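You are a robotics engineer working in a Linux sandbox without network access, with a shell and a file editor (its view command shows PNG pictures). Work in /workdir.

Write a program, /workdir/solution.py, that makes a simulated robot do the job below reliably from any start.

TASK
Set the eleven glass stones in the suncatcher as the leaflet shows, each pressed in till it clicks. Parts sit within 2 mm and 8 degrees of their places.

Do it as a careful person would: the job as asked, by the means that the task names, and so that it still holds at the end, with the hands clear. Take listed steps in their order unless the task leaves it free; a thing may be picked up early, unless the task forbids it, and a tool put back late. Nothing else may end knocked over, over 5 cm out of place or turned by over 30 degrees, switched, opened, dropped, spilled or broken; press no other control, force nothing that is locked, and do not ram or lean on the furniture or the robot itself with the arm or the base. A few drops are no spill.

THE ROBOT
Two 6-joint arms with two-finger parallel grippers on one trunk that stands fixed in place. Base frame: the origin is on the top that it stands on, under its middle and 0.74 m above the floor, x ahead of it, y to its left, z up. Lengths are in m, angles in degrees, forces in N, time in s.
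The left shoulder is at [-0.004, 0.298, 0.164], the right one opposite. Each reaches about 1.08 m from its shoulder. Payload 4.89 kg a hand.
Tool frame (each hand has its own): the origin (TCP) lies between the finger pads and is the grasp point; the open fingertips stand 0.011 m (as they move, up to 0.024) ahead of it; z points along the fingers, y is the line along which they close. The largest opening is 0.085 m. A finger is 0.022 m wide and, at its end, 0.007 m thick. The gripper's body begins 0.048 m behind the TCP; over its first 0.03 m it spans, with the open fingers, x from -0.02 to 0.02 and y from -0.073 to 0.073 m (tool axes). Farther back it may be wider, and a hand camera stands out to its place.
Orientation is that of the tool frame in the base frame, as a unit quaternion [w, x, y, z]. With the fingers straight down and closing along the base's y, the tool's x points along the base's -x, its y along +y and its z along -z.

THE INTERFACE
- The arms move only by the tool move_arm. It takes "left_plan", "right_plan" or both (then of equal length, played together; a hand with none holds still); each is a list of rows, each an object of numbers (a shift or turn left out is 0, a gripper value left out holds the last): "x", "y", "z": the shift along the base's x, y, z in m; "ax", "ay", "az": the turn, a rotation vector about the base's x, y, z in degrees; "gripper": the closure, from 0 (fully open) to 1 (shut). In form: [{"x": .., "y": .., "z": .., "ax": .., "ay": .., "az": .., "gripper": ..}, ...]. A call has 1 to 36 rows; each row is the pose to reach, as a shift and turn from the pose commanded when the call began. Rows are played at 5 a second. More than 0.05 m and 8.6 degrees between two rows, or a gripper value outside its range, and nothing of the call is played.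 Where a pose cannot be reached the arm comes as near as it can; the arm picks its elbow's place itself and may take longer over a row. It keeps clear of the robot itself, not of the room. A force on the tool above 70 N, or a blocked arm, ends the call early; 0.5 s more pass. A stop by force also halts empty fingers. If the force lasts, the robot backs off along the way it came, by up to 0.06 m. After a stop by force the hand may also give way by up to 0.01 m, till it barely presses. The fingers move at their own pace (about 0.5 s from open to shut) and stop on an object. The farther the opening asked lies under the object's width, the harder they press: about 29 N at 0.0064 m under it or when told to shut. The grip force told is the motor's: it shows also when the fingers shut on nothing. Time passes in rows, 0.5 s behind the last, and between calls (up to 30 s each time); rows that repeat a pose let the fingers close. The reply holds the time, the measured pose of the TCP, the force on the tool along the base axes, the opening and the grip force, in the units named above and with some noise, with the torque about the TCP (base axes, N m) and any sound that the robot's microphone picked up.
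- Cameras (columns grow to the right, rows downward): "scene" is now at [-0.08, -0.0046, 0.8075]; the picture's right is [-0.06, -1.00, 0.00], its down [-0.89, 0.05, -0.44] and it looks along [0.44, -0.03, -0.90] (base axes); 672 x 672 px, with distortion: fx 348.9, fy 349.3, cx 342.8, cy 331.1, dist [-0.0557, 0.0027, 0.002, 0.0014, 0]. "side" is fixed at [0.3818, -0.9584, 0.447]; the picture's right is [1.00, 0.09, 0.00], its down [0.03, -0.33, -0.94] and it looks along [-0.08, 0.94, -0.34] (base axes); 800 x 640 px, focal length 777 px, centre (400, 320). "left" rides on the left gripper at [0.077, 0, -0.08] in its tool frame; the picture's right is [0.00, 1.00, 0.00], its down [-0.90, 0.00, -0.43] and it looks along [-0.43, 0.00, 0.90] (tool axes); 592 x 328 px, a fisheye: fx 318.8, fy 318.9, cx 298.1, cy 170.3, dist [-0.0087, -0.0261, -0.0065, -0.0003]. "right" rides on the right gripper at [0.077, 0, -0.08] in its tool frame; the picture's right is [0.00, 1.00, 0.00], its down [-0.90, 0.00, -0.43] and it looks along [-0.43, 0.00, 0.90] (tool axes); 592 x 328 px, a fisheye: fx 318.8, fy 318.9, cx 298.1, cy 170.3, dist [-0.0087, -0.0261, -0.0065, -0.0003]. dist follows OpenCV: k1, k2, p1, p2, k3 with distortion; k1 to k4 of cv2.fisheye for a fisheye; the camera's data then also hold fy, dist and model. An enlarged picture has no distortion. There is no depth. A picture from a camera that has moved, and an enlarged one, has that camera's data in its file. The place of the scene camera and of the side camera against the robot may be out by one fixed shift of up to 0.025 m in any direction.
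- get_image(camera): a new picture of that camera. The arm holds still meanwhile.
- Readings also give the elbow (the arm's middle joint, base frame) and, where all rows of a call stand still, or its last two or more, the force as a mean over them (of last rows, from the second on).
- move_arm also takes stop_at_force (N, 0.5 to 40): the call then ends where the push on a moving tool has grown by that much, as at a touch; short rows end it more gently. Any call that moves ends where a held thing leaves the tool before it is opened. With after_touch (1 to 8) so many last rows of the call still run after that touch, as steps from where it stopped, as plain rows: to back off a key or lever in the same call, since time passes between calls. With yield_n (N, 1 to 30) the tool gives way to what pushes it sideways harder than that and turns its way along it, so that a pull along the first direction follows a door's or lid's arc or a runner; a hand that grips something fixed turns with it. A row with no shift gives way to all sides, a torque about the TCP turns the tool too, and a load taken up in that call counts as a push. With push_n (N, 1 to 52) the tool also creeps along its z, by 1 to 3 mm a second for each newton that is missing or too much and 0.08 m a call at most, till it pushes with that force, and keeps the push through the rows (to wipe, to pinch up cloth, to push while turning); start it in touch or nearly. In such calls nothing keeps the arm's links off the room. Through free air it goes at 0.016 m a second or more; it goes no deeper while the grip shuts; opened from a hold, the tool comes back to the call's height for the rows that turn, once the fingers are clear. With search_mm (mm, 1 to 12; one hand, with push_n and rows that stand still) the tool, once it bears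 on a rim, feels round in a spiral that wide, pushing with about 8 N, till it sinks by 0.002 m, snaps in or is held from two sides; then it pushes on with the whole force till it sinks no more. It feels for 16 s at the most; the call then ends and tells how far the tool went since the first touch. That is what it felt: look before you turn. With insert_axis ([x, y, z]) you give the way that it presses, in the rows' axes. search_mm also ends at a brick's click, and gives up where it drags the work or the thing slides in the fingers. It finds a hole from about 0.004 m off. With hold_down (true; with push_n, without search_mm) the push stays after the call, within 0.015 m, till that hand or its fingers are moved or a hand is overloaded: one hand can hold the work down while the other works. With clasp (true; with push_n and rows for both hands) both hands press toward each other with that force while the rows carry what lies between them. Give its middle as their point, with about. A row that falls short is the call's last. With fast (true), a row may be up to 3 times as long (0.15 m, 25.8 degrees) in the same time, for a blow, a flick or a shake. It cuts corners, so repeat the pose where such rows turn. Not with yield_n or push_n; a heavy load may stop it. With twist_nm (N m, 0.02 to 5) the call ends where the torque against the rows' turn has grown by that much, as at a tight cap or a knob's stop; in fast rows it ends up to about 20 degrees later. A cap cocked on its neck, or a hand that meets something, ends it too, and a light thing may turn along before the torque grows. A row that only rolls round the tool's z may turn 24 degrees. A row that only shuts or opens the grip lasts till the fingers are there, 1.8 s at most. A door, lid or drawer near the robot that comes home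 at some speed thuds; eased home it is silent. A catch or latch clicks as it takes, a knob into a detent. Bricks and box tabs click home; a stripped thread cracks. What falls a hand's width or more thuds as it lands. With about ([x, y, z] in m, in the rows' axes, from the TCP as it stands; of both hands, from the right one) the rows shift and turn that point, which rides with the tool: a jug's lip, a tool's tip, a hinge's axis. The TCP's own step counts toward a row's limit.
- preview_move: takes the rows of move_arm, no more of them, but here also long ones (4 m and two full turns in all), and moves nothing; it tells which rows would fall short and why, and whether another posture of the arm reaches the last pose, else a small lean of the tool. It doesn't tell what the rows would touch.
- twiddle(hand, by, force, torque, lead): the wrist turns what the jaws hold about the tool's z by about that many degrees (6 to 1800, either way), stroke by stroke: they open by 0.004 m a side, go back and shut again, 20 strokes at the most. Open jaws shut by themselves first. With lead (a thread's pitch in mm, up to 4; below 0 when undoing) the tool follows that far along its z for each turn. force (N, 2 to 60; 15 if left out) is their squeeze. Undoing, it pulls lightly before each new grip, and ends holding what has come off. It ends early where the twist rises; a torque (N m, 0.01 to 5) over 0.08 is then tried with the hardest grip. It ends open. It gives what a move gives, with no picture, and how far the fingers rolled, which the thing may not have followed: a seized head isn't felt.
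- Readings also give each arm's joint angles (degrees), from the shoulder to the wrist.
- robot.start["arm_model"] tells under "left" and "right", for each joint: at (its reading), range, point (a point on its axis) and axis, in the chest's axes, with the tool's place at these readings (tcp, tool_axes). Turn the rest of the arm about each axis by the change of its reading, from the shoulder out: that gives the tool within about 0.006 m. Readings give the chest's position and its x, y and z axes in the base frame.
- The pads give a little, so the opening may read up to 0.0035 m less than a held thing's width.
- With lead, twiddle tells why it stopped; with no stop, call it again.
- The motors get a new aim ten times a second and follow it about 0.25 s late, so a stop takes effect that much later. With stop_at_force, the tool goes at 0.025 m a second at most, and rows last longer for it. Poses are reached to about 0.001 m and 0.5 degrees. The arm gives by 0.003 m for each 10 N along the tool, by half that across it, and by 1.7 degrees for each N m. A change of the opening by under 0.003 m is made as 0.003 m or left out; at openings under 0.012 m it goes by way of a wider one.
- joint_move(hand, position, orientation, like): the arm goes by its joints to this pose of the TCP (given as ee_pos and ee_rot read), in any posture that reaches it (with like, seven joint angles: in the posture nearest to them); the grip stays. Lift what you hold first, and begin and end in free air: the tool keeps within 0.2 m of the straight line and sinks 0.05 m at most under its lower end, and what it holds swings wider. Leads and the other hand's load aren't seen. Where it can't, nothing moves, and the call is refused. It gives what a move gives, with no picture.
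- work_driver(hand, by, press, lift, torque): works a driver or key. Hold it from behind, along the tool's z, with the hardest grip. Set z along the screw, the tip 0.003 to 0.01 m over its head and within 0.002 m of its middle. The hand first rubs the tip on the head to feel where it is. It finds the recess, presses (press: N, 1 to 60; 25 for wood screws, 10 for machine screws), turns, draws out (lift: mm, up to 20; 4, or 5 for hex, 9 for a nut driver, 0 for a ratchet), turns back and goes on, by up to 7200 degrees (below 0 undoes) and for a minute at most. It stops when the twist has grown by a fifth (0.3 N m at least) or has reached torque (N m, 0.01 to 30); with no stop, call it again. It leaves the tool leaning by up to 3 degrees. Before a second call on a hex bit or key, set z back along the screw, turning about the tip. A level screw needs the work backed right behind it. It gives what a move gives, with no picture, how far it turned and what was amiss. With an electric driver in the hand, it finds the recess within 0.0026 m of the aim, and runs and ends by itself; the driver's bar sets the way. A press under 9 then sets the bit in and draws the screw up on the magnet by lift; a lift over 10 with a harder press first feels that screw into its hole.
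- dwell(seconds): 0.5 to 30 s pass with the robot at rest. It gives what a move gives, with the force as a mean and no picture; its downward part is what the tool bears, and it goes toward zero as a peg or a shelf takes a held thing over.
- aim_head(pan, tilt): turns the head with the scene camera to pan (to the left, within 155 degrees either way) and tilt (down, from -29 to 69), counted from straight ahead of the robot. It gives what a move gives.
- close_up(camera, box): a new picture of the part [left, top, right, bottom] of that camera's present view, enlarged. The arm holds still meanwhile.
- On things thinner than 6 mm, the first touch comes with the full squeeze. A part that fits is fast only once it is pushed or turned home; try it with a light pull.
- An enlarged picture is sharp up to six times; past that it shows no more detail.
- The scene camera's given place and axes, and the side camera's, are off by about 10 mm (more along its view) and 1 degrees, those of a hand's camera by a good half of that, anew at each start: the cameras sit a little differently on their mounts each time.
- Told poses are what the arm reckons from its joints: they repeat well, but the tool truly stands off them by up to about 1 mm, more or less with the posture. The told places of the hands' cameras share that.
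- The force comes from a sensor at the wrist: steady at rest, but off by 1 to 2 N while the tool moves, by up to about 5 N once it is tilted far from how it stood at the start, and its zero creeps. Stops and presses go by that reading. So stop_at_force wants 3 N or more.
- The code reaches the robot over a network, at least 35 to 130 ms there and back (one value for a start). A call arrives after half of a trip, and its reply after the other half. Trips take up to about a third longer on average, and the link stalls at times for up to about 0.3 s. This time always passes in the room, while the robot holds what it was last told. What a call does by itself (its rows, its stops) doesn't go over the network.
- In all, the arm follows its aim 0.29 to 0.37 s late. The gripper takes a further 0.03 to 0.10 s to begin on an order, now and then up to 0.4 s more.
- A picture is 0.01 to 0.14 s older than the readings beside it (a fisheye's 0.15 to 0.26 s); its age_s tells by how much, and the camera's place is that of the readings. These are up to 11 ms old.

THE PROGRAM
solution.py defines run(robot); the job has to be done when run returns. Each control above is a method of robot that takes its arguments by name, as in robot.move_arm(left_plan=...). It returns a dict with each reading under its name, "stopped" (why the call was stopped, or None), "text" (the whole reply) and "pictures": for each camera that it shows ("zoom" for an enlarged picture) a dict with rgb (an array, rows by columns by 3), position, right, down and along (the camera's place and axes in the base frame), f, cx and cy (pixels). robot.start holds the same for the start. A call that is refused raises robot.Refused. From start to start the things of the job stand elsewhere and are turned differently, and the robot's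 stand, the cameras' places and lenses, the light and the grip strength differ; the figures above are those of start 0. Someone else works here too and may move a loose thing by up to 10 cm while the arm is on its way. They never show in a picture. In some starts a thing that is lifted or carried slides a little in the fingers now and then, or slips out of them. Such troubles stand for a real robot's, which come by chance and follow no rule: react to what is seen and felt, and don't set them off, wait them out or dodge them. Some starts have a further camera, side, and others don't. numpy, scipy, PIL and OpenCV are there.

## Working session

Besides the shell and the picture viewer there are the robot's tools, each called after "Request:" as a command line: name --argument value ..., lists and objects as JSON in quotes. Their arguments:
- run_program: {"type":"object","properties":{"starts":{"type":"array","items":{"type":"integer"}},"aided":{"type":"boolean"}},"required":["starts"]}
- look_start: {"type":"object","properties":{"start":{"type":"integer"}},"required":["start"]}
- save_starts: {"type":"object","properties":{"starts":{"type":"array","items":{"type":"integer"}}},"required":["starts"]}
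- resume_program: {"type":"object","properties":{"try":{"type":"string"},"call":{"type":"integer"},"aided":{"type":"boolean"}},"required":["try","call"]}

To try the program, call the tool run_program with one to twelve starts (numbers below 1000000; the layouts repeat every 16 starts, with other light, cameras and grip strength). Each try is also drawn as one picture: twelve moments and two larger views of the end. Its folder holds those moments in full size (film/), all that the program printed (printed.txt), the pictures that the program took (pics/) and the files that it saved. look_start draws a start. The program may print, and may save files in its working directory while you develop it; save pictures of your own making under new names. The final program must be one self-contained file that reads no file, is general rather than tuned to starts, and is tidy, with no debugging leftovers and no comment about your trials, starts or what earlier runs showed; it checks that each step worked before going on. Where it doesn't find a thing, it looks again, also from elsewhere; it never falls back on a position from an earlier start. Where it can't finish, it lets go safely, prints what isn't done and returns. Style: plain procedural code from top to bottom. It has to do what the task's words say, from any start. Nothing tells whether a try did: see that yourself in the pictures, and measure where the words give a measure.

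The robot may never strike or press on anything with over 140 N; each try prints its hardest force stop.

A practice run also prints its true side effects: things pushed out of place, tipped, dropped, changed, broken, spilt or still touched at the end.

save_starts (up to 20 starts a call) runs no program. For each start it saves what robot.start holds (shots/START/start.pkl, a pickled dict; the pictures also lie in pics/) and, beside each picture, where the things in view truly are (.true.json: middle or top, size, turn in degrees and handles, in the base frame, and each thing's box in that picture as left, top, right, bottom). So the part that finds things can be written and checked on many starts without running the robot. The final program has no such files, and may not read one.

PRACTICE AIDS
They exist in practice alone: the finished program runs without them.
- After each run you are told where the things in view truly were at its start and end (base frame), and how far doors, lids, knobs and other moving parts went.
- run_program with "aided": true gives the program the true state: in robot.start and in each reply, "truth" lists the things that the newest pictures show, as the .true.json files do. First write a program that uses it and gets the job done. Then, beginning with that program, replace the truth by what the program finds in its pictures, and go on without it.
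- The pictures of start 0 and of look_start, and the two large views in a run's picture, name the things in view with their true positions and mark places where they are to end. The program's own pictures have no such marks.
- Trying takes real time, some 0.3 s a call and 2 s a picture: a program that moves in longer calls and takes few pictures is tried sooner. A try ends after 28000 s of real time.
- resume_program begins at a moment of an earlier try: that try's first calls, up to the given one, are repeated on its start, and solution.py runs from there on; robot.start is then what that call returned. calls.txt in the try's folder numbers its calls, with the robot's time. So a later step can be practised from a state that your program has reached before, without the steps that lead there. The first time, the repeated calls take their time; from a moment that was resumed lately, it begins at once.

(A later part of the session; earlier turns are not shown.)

```bash
cd /workdir
cat > tmp/v.py <<'E'
import pickle,numpy as np,cv2,glob
rows=[]
for s in (1,2,3,4,6,7,9,11,12,14):
    L=pickle.load(open(f'runs/006_start{s}/log.pkl','rb'))
    r=[cv2.resize(L[i]['pic']['rgb'],(355,197),interpolation=cv2.INTER_AREA) for i in (0,2,4)]+[cv2.resize(L[i]['pic']['rgb'],(197,197),interpolation=cv2.INTER_AREA) for i in (6,9,10,12)]
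    rows.append(np.hstack(r))
cv2.imwrite('tmp/a.png',np.vstack(rows)[...,::-1])
E
python3 tmp/v.py
```

```text
(no output)
```

View /workdir/tmp/a.png

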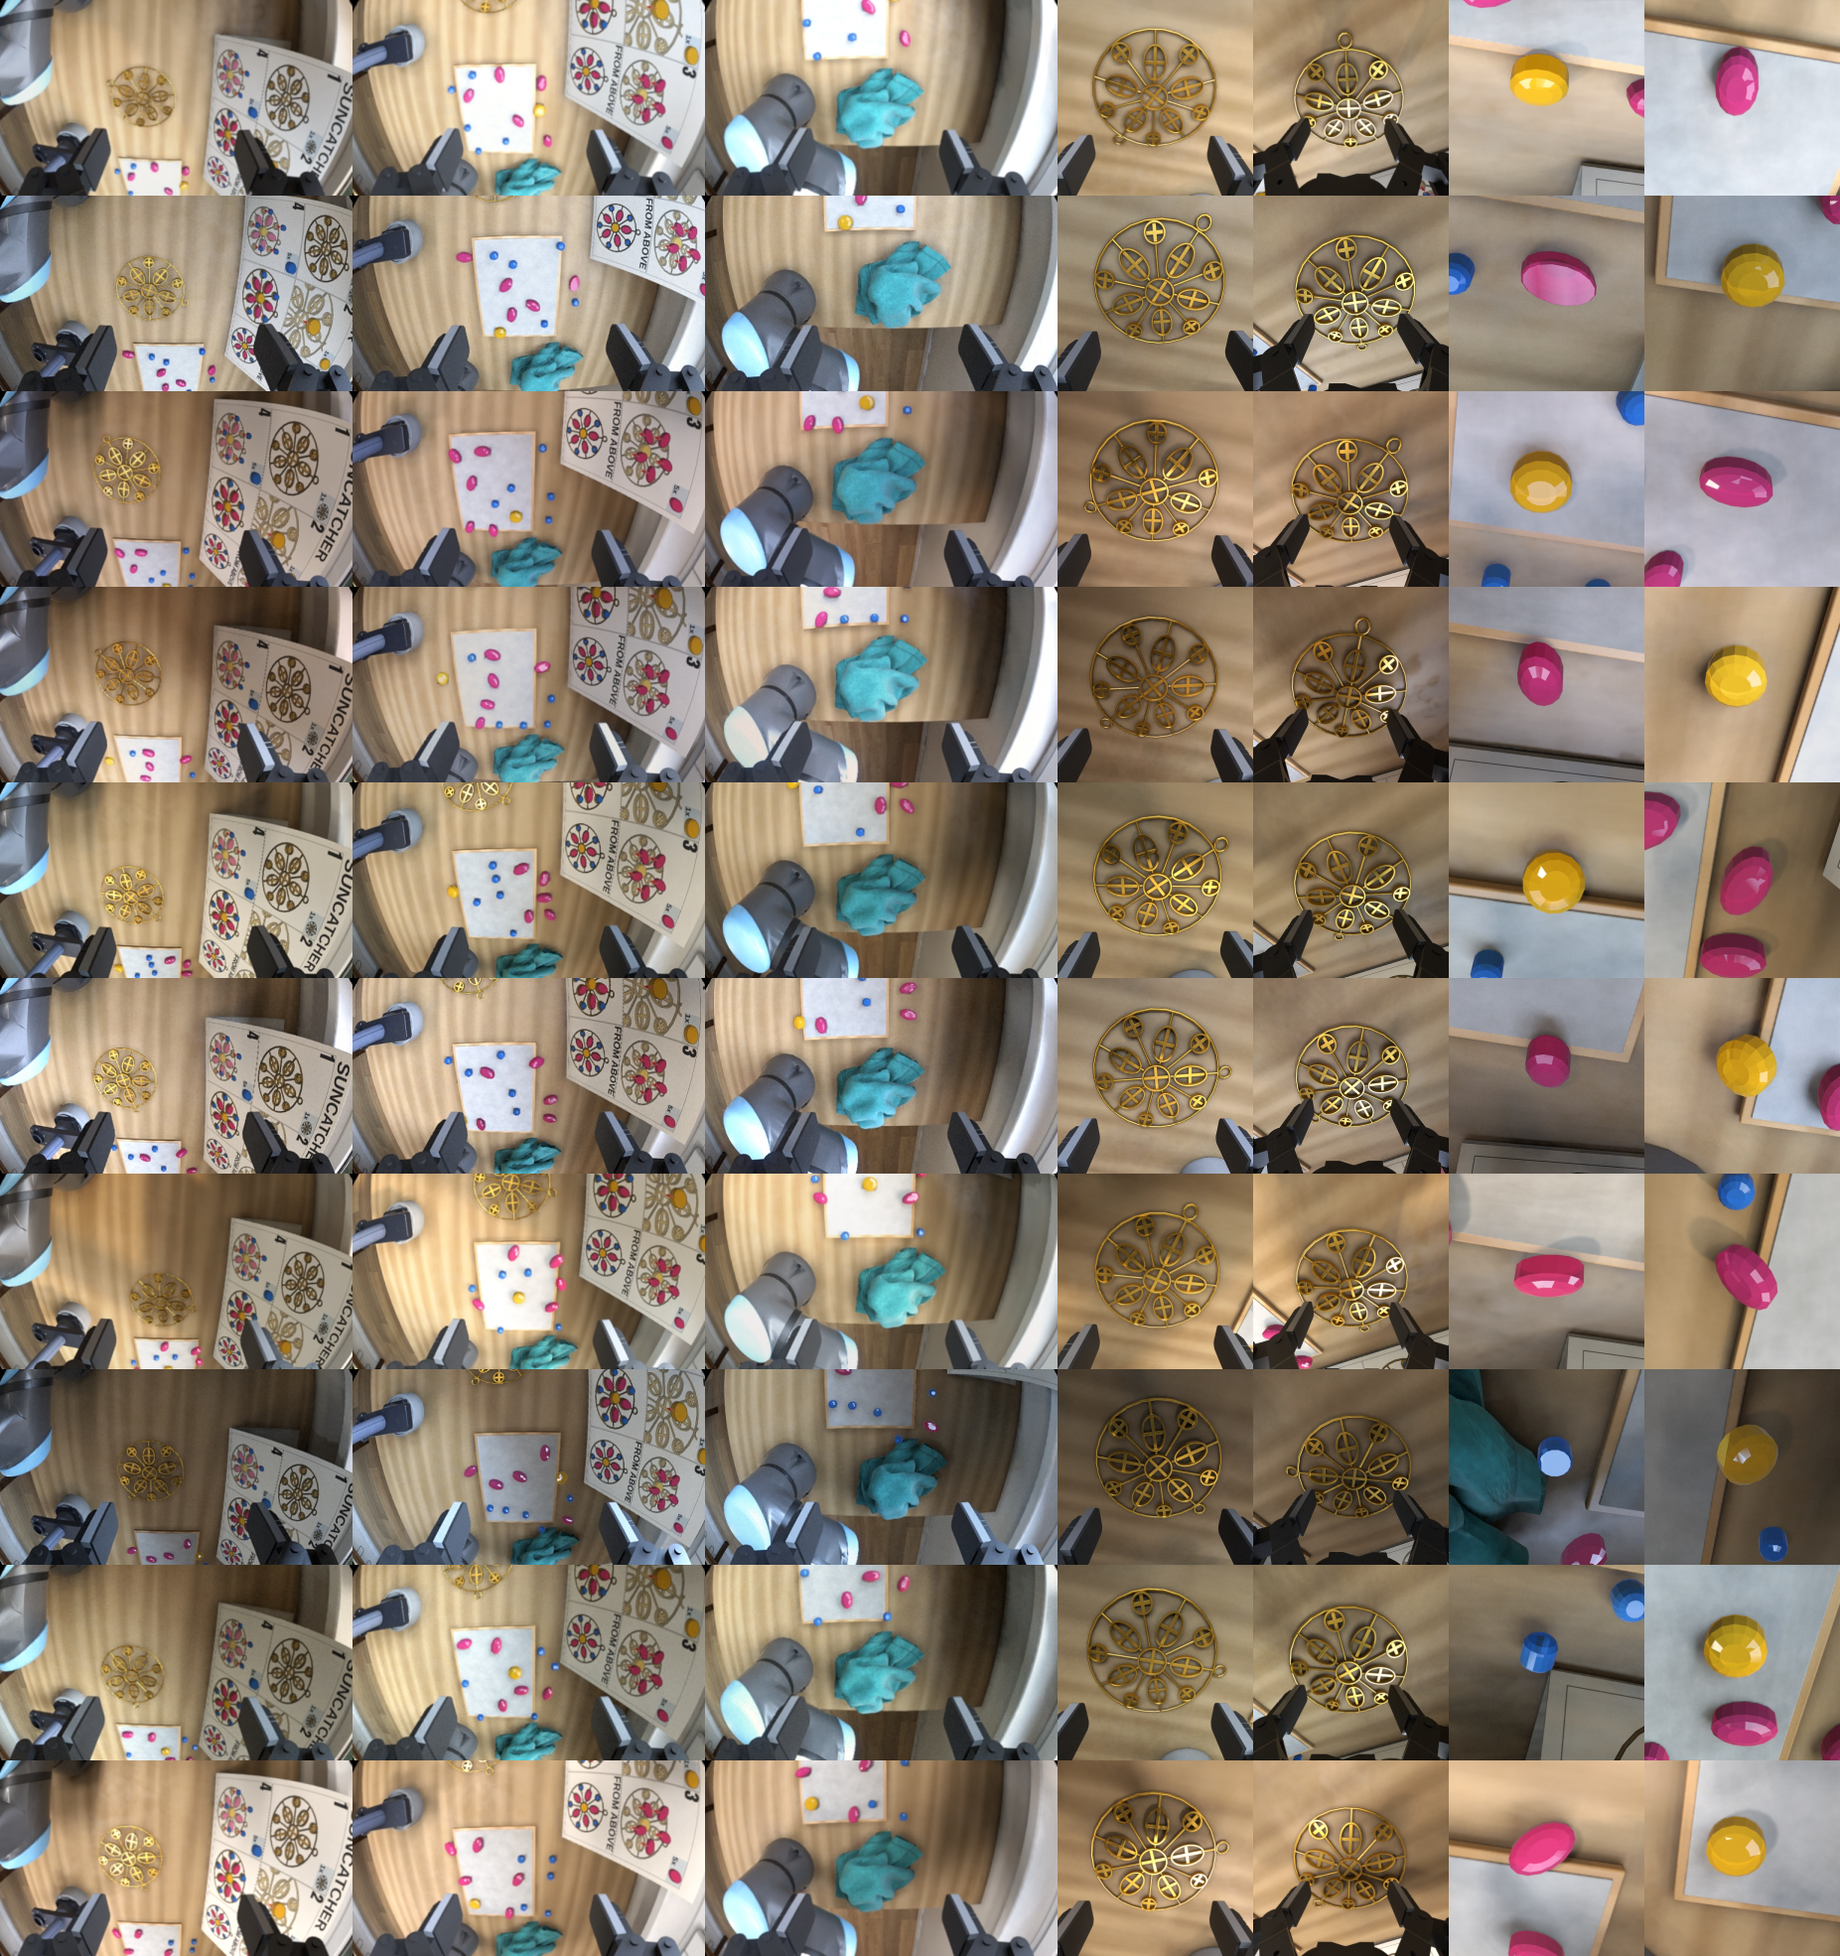

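```bash
cd /workdir; cat > tmp/v.py <<'E'
import pickle,numpy as np,cv2,glob
def uv(rgb):
    l=np.log(cv2.GaussianBlur(rgb.astype(np.float32),(0,0),0.8)+6); return l[...,0]-l[...,1],l[...,1]-l[...,2]
tiles=[]
for s in (1,2,3,4,6,7,9,11,12,14):
    L=pickle.load(open(f'runs/006_start{s}/log.pkl','rb'))
    for grp in (L[:5],L[10:]):
        H=0; C=np.zeros((300,300,3))
        for l in grp:
            rgb=l['pic']['rgb']; u,v=uv(rgb); i=np.clip((2.3-v)/3.6*300,0,299).astype(int).ravel(); j=np.clip((u+1.6)/3.6*300,0,299).astype(int).ravel()
            H=H+np.bincount(i*300+j,minlength=90000).reshape(300,300)
            for c in range(3): C[...,c]+=np.bincount(i*300+j,weights=rgb[...,c].ravel(),minlength=90000).reshape(300,300)
        C/=np.maximum(H,1)[...,None]; C=C/np.maximum(C.max(2,keepdims=True),1)*255*np.clip(np.log(H+1)/7,0,1)[...,None]
        C=C.astype(np.uint8)
        for t in np.arange(-1.5,2.1,.5): 
            C[::4,int((t+1.6)/3.6*300)]=120 if t else 255
            if t>-1.3: C[int((2.3-t)/3.6*300),::4]=120 if t else 255
        cv2.putText(C,str(s),(5,20),0,.7,(255,255,255)); tiles.append(C)
cv2.imwrite('tmp/a.png',np.vstack([np.hstack(tiles[i:i+6]+[tiles[0]*0]*(6-len(tiles[i:i+6]))) for i in range(0,20,6)])[...,::-1])
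E
python3 tmp/v.py
```

```text
Traceback (most recent call last):
  File "/workdir/tmp/v.py", line 16, in <module>
    C[::4,int((t+1.6)/3.6*300)]=120 if t else 255
    ~^^^^^^^^^^^^^^^^^^^^^^^^^^
IndexError: index 300 is out of bounds for axis 1 with size 300
```

View /workdir/tmp/a.png

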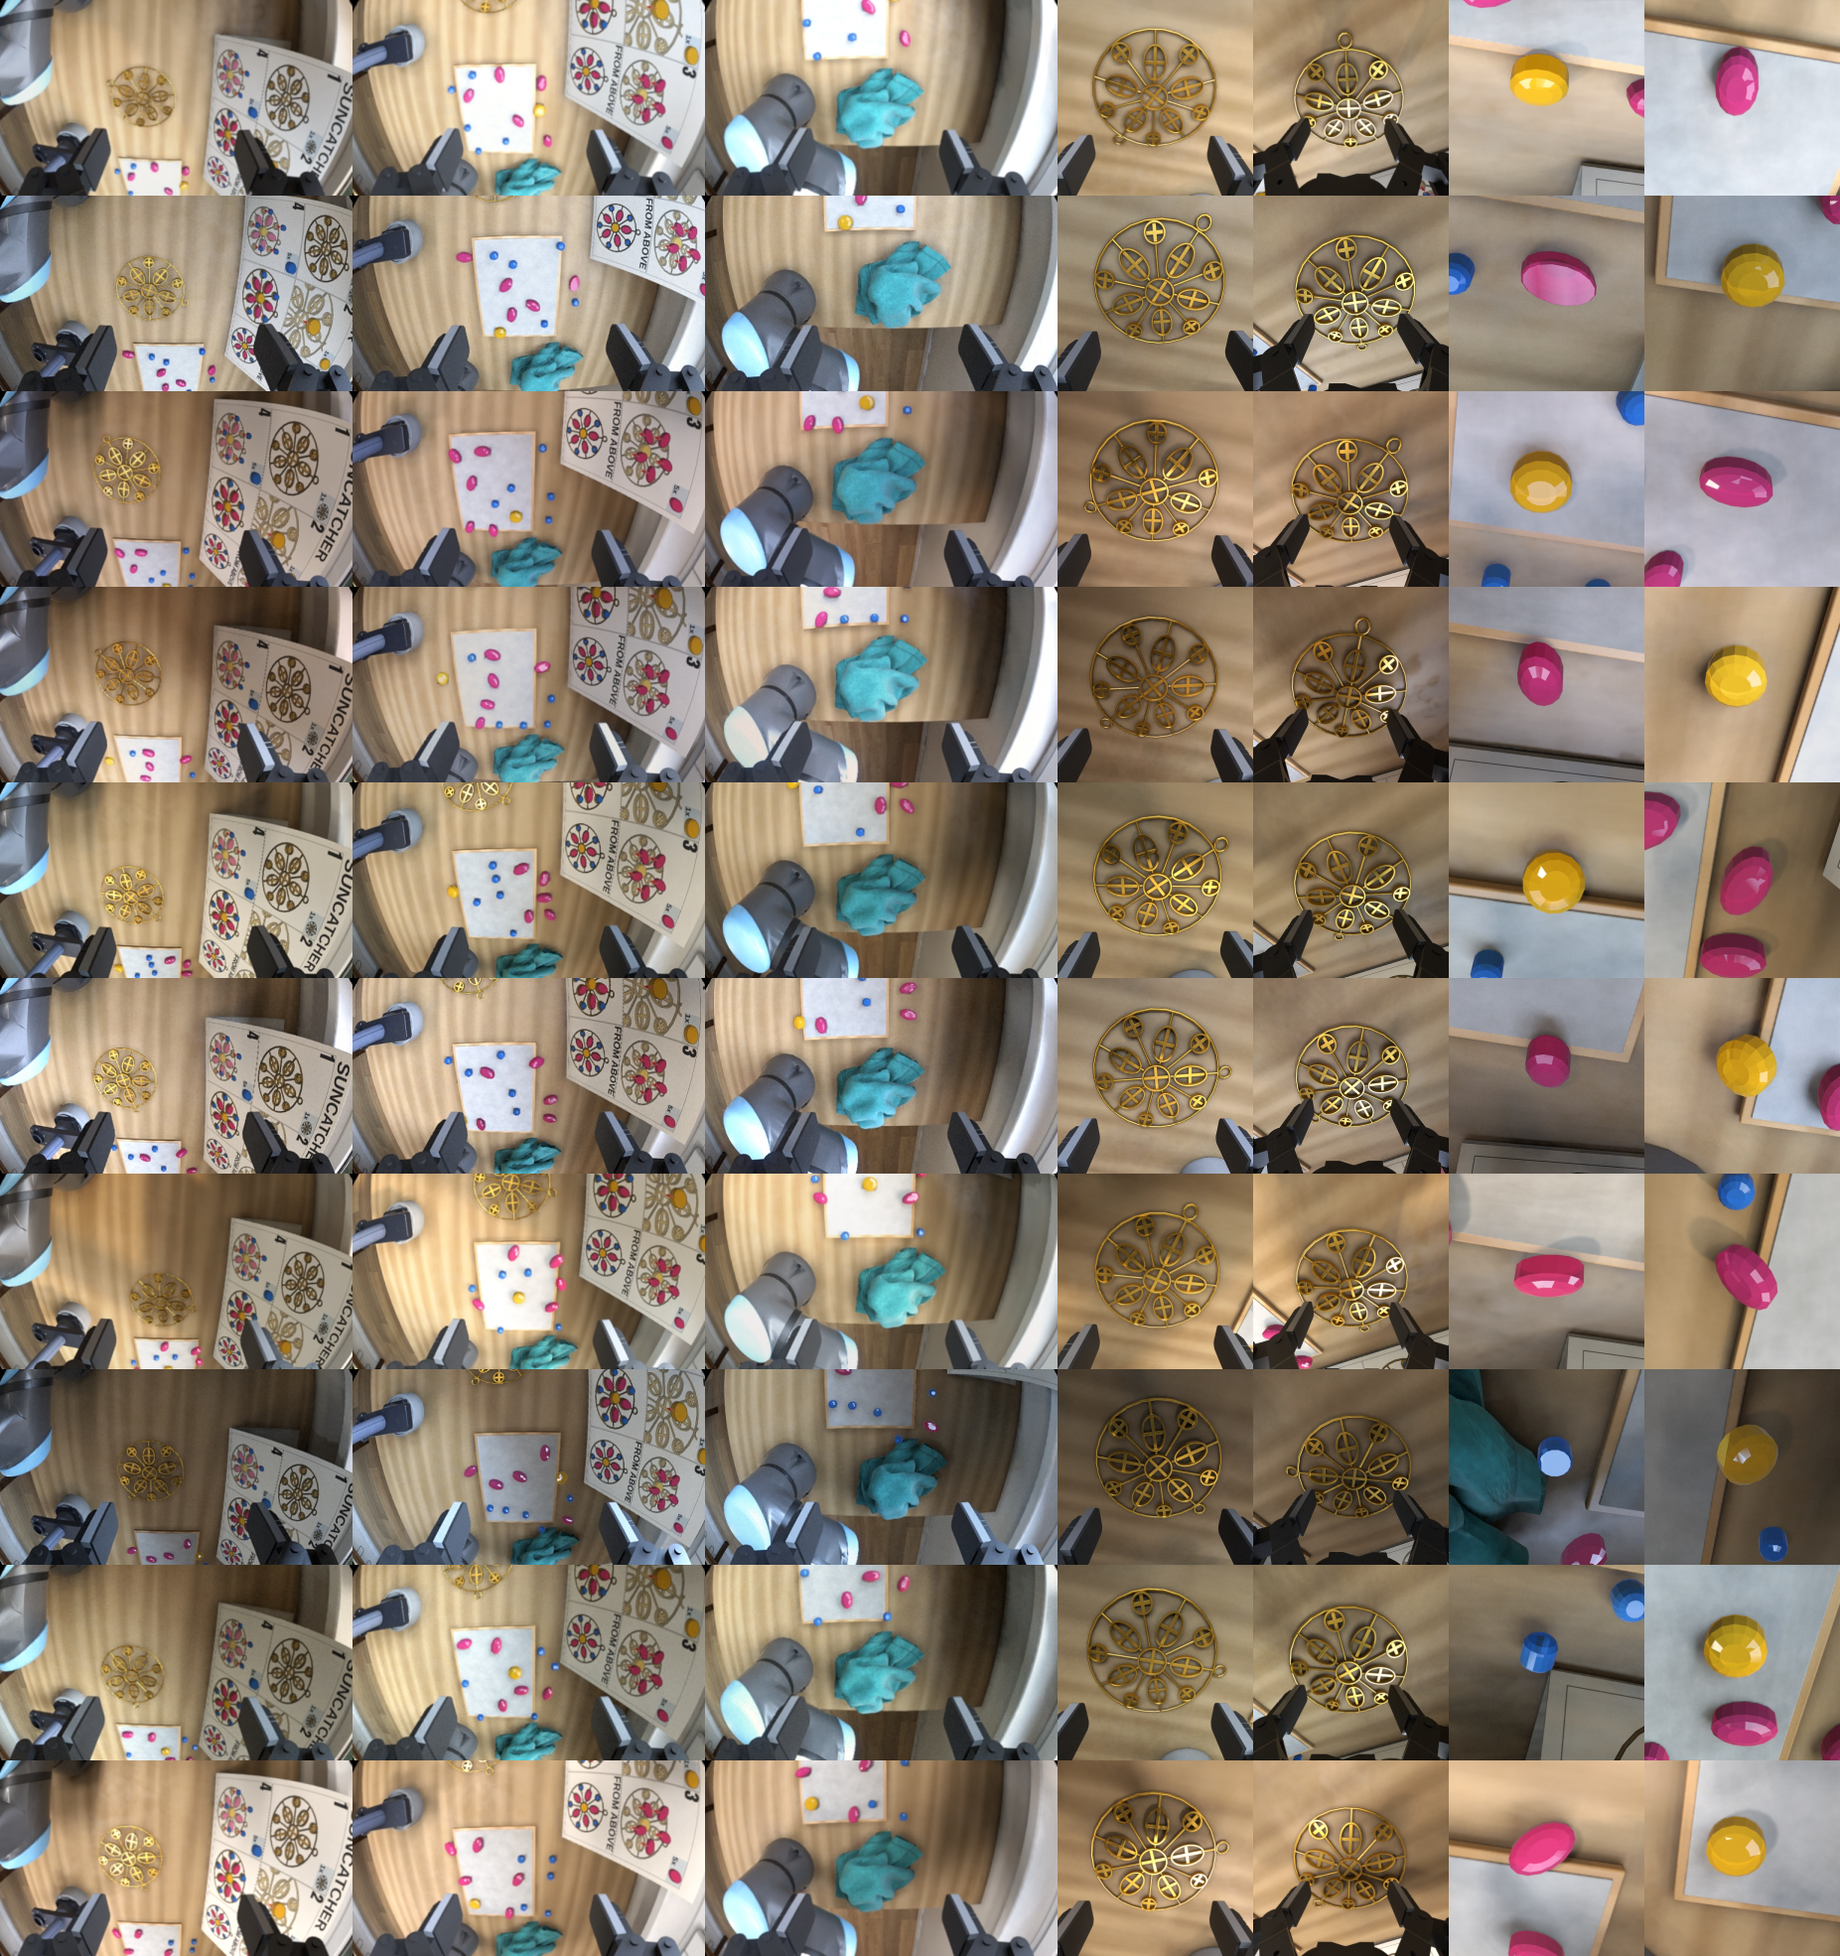

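```bash
cd /workdir; ls -la . dev tmp runs; cat dev/base.py
```

```text
.:
total 44
drwxr-xr-x  8 agent agent 4096 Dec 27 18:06 .
drwxr-xr-x 22 root  root  4096 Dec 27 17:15 ..
drwxr-xr-x  2 agent agent 4096 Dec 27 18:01 dev
drwxr-xr-x  2 agent agent 4096 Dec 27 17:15 pics
drwxr-xr-x 16 agent agent 4096 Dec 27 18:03 runs
drwxr-xr-x 18 agent agent 4096 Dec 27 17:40 shots
-rw-r--r--  1 agent agent 4154 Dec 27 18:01 solution.py
drwxr-xr-x  3 agent agent 4096 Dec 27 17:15 start0
drwxr-xr-x  2 agent agent 4096 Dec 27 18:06 tmp

dev:
total 28
drwxr-xr-x 2 agent agent 4096 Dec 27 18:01 .
drwxr-xr-x 8 agent agent 4096 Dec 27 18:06 ..
-rw-r--r-- 1 agent agent 2702 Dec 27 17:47 base.py
-rw-r--r-- 1 agent agent 1379 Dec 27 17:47 e1.py
-rw-r--r-- 1 agent agent  770 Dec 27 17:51 e2.py
-rw-r--r-- 1 agent agent 1836 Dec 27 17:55 e3.py
-rw-r--r-- 1 agent agent 1452 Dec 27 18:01 e4.py

runs:
total 64
drwxr-xr-x 16 agent agent 4096 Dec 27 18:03 .
drwxr-xr-x  8 agent agent 4096 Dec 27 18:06 ..
drwxr-xr-x  4 agent agent 4096 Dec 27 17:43 002_start0
drwxr-xr-x  4 agent agent 4096 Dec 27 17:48 003_start0
drwxr-xr-x  4 agent agent 4096 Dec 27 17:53 004_start0
drwxr-xr-x  4 agent agent 4096 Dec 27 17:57 005_start0
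drwxr-xr-x  4 agent agent 4096 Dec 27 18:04 006_start1
drwxr-xr-x  4 agent agent 4096 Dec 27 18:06 006_start11
drwxr-xr-x  4 agent agent 4096 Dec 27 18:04 006_start12
drwxr-xr-x  4 agent agent 4096 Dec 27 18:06 006_start14
drwxr-xr-x  4 agent agent 4096 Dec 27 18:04 006_start2
drwxr-xr-x  4 agent agent 4096 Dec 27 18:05 006_start3
drwxr-xr-x  4 agent agent 4096 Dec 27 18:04 006_start4
drwxr-xr-x  4 agent agent 4096 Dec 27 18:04 006_start6
drwxr-xr-x  4 agent agent 4096 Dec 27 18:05 006_start7
drwxr-xr-x  4 agent agent 4096 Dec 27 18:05 006_start9

tmp:
total 12388
drwxr-xr-x 2 agent agent    4096 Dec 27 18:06 .
drwxr-xr-x 8 agent agent    4096 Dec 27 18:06 ..
-rw-r--r-- 1 agent agent     372 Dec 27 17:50 X.pkl
-rw-r--r-- 1 agent agent 6046243 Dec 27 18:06 a.png
-rw-r--r-- 1 agent agent 1577146 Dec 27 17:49 b.png
-rw-r--r-- 1 agent agent    6071 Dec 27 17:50 ffit.py
-rw-r--r-- 1 agent agent     541 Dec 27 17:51 ffit2.py
-rw-r--r-- 1 agent agent     663 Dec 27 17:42 lst.py
-rw-r--r-- 1 agent agent 2517384 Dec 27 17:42 m0.png
-rw-r--r-- 1 agent agent 2480401 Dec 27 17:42 m1.png
-rw-r--r-- 1 agent agent     380 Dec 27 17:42 mont.py
-rw-r--r-- 1 agent agent     768 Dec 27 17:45 mount.py
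-rw-r--r-- 1 agent agent     985 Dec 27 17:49 rect.py
-rw-r--r-- 1 agent agent    2448 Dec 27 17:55 sfit.py
-rw-r--r-- 1 agent agent     610 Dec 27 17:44 tile.py
-rw-r--r-- 1 agent agent    1218 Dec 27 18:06 v.py
import numpy as np, cv2, pickle, time
from scipy.spatial.transform import Rotation as Ro
np.set_printoptions(precision=4,suppress=True,linewidth=200)
S={}
DOWN=np.diag([-1.,1,-1])
def Rz(a): return Ro.from_euler('z',a,degrees=True).as_matrix()
def Ry(a): return Ro.from_euler('y',a,degrees=True).as_matrix()
def Rx(a): return Ro.from_euler('x',a,degrees=True).as_matrix()
def tool(yaw,tilt=0): return Rz(yaw)@Ry(tilt)@DOWN
def note(r):
    if 'left_ee_pos' in r: S['r']=r
    return r
def pose(h='left'):
    r=S['r']; q=r[h+'_ee_rot']
    return np.array(r[h+'_ee_pos']),Ro.from_quat(list(q[1:])+[q[0]]).as_matrix()
def rows(p,R,h='left',step=0.04,astep=8,hold=1,grip=None):
    p0,R0=pose(h); d=np.array(p)-p0; w=Ro.from_matrix(R@R0.T).as_rotvec(degrees=True)
    n=int(max(1,np.ceil(np.linalg.norm(d)/step),np.ceil(np.linalg.norm(w)/astep)))
    out=[dict(zip(['x','y','z','ax','ay','az'],map(float,np.r_[d,w]*min(1,i/n)))) for i in range(1,n+1+hold)]
    if grip is not None:
        for o in out:o['gripper']=grip
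    return out
def go(p,R=None,h='left',step=0.04,hold=1,grip=None,**k):
    if R is None: R=pose(h)[1]
    r=note(S['robot'].move_arm(**{h+'_plan':rows(p,R,h,step,hold=hold,grip=grip)},**k))
    p1,R1=pose(h)
    print('go',np.array(p),'err mm',(p1-p)*1000,'deg',Ro.from_matrix(R1@R.T).as_rotvec(degrees=True).round(2),'F',r[h+'_ft_force'],'w',r[h+'_grip_width'],r[h+'_grip_force'],r['stopped'],r['text'].split('\n')[0] if not r['text'].startswith('t:') else '',[l for l in r['text'].split('\n') if 'sound' in l or 'click' in l])
    return r
def grip(g,h='left'):
    r=note(S['robot'].move_arm(**{h+'_plan':[{'gripper':g}]})); print('grip',g,r[h+'_grip_width'],r[h+'_grip_force'],r[h+'_ft_force']); return r
def pix(P,h='left'):
    p,R=pose(h); c=R.T@(np.array(P)-p)-[0.077,0,-0.08]
    v=np.array([c[1],-0.9025*c[0]-0.4307*c[2],-0.4307*c[0]+0.9025*c[2]])
    th=np.arctan2(np.hypot(*v[:2]),v[2]); return np.array([298.1,170.3])+318.8*th*v[:2]/np.hypot(*v[:2]),np.linalg.norm(v)
def zoom(P,rad,h='left'):
    u,d=pix(P,h); s=318.8*rad/d
    b=[max(0,u[0]-s),max(0,u[1]-s),min(592,u[0]+s),min(328,u[1]+s)]
    r=S['robot'].close_up(camera=h,box=[int(x) for x in b]); p=r['pictures']['zoom']
    tp,tR=pose(h)
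    print('zoom',[int(x) for x in b],p['f'],p['cx'],p['cy'],p['rgb'].shape,'mount',tR.T@(p['position']-tp),tR.T@p['along'])
    S.setdefault('log',[]).append(dict(pic=p,tp=tp,tR=tR,r={k:v for k,v in S['r'].items() if k!='pictures'},truth=r.get('truth'),P=P))
    return p
def dump(): pickle.dump(S.get('log'),open('log.pkl','wb'))
def truth(name):
    t=S['robot'].start['truth']; t=t['things'] if isinstance(t,dict) else t
    return [x for x in t if name in x['name']]
```

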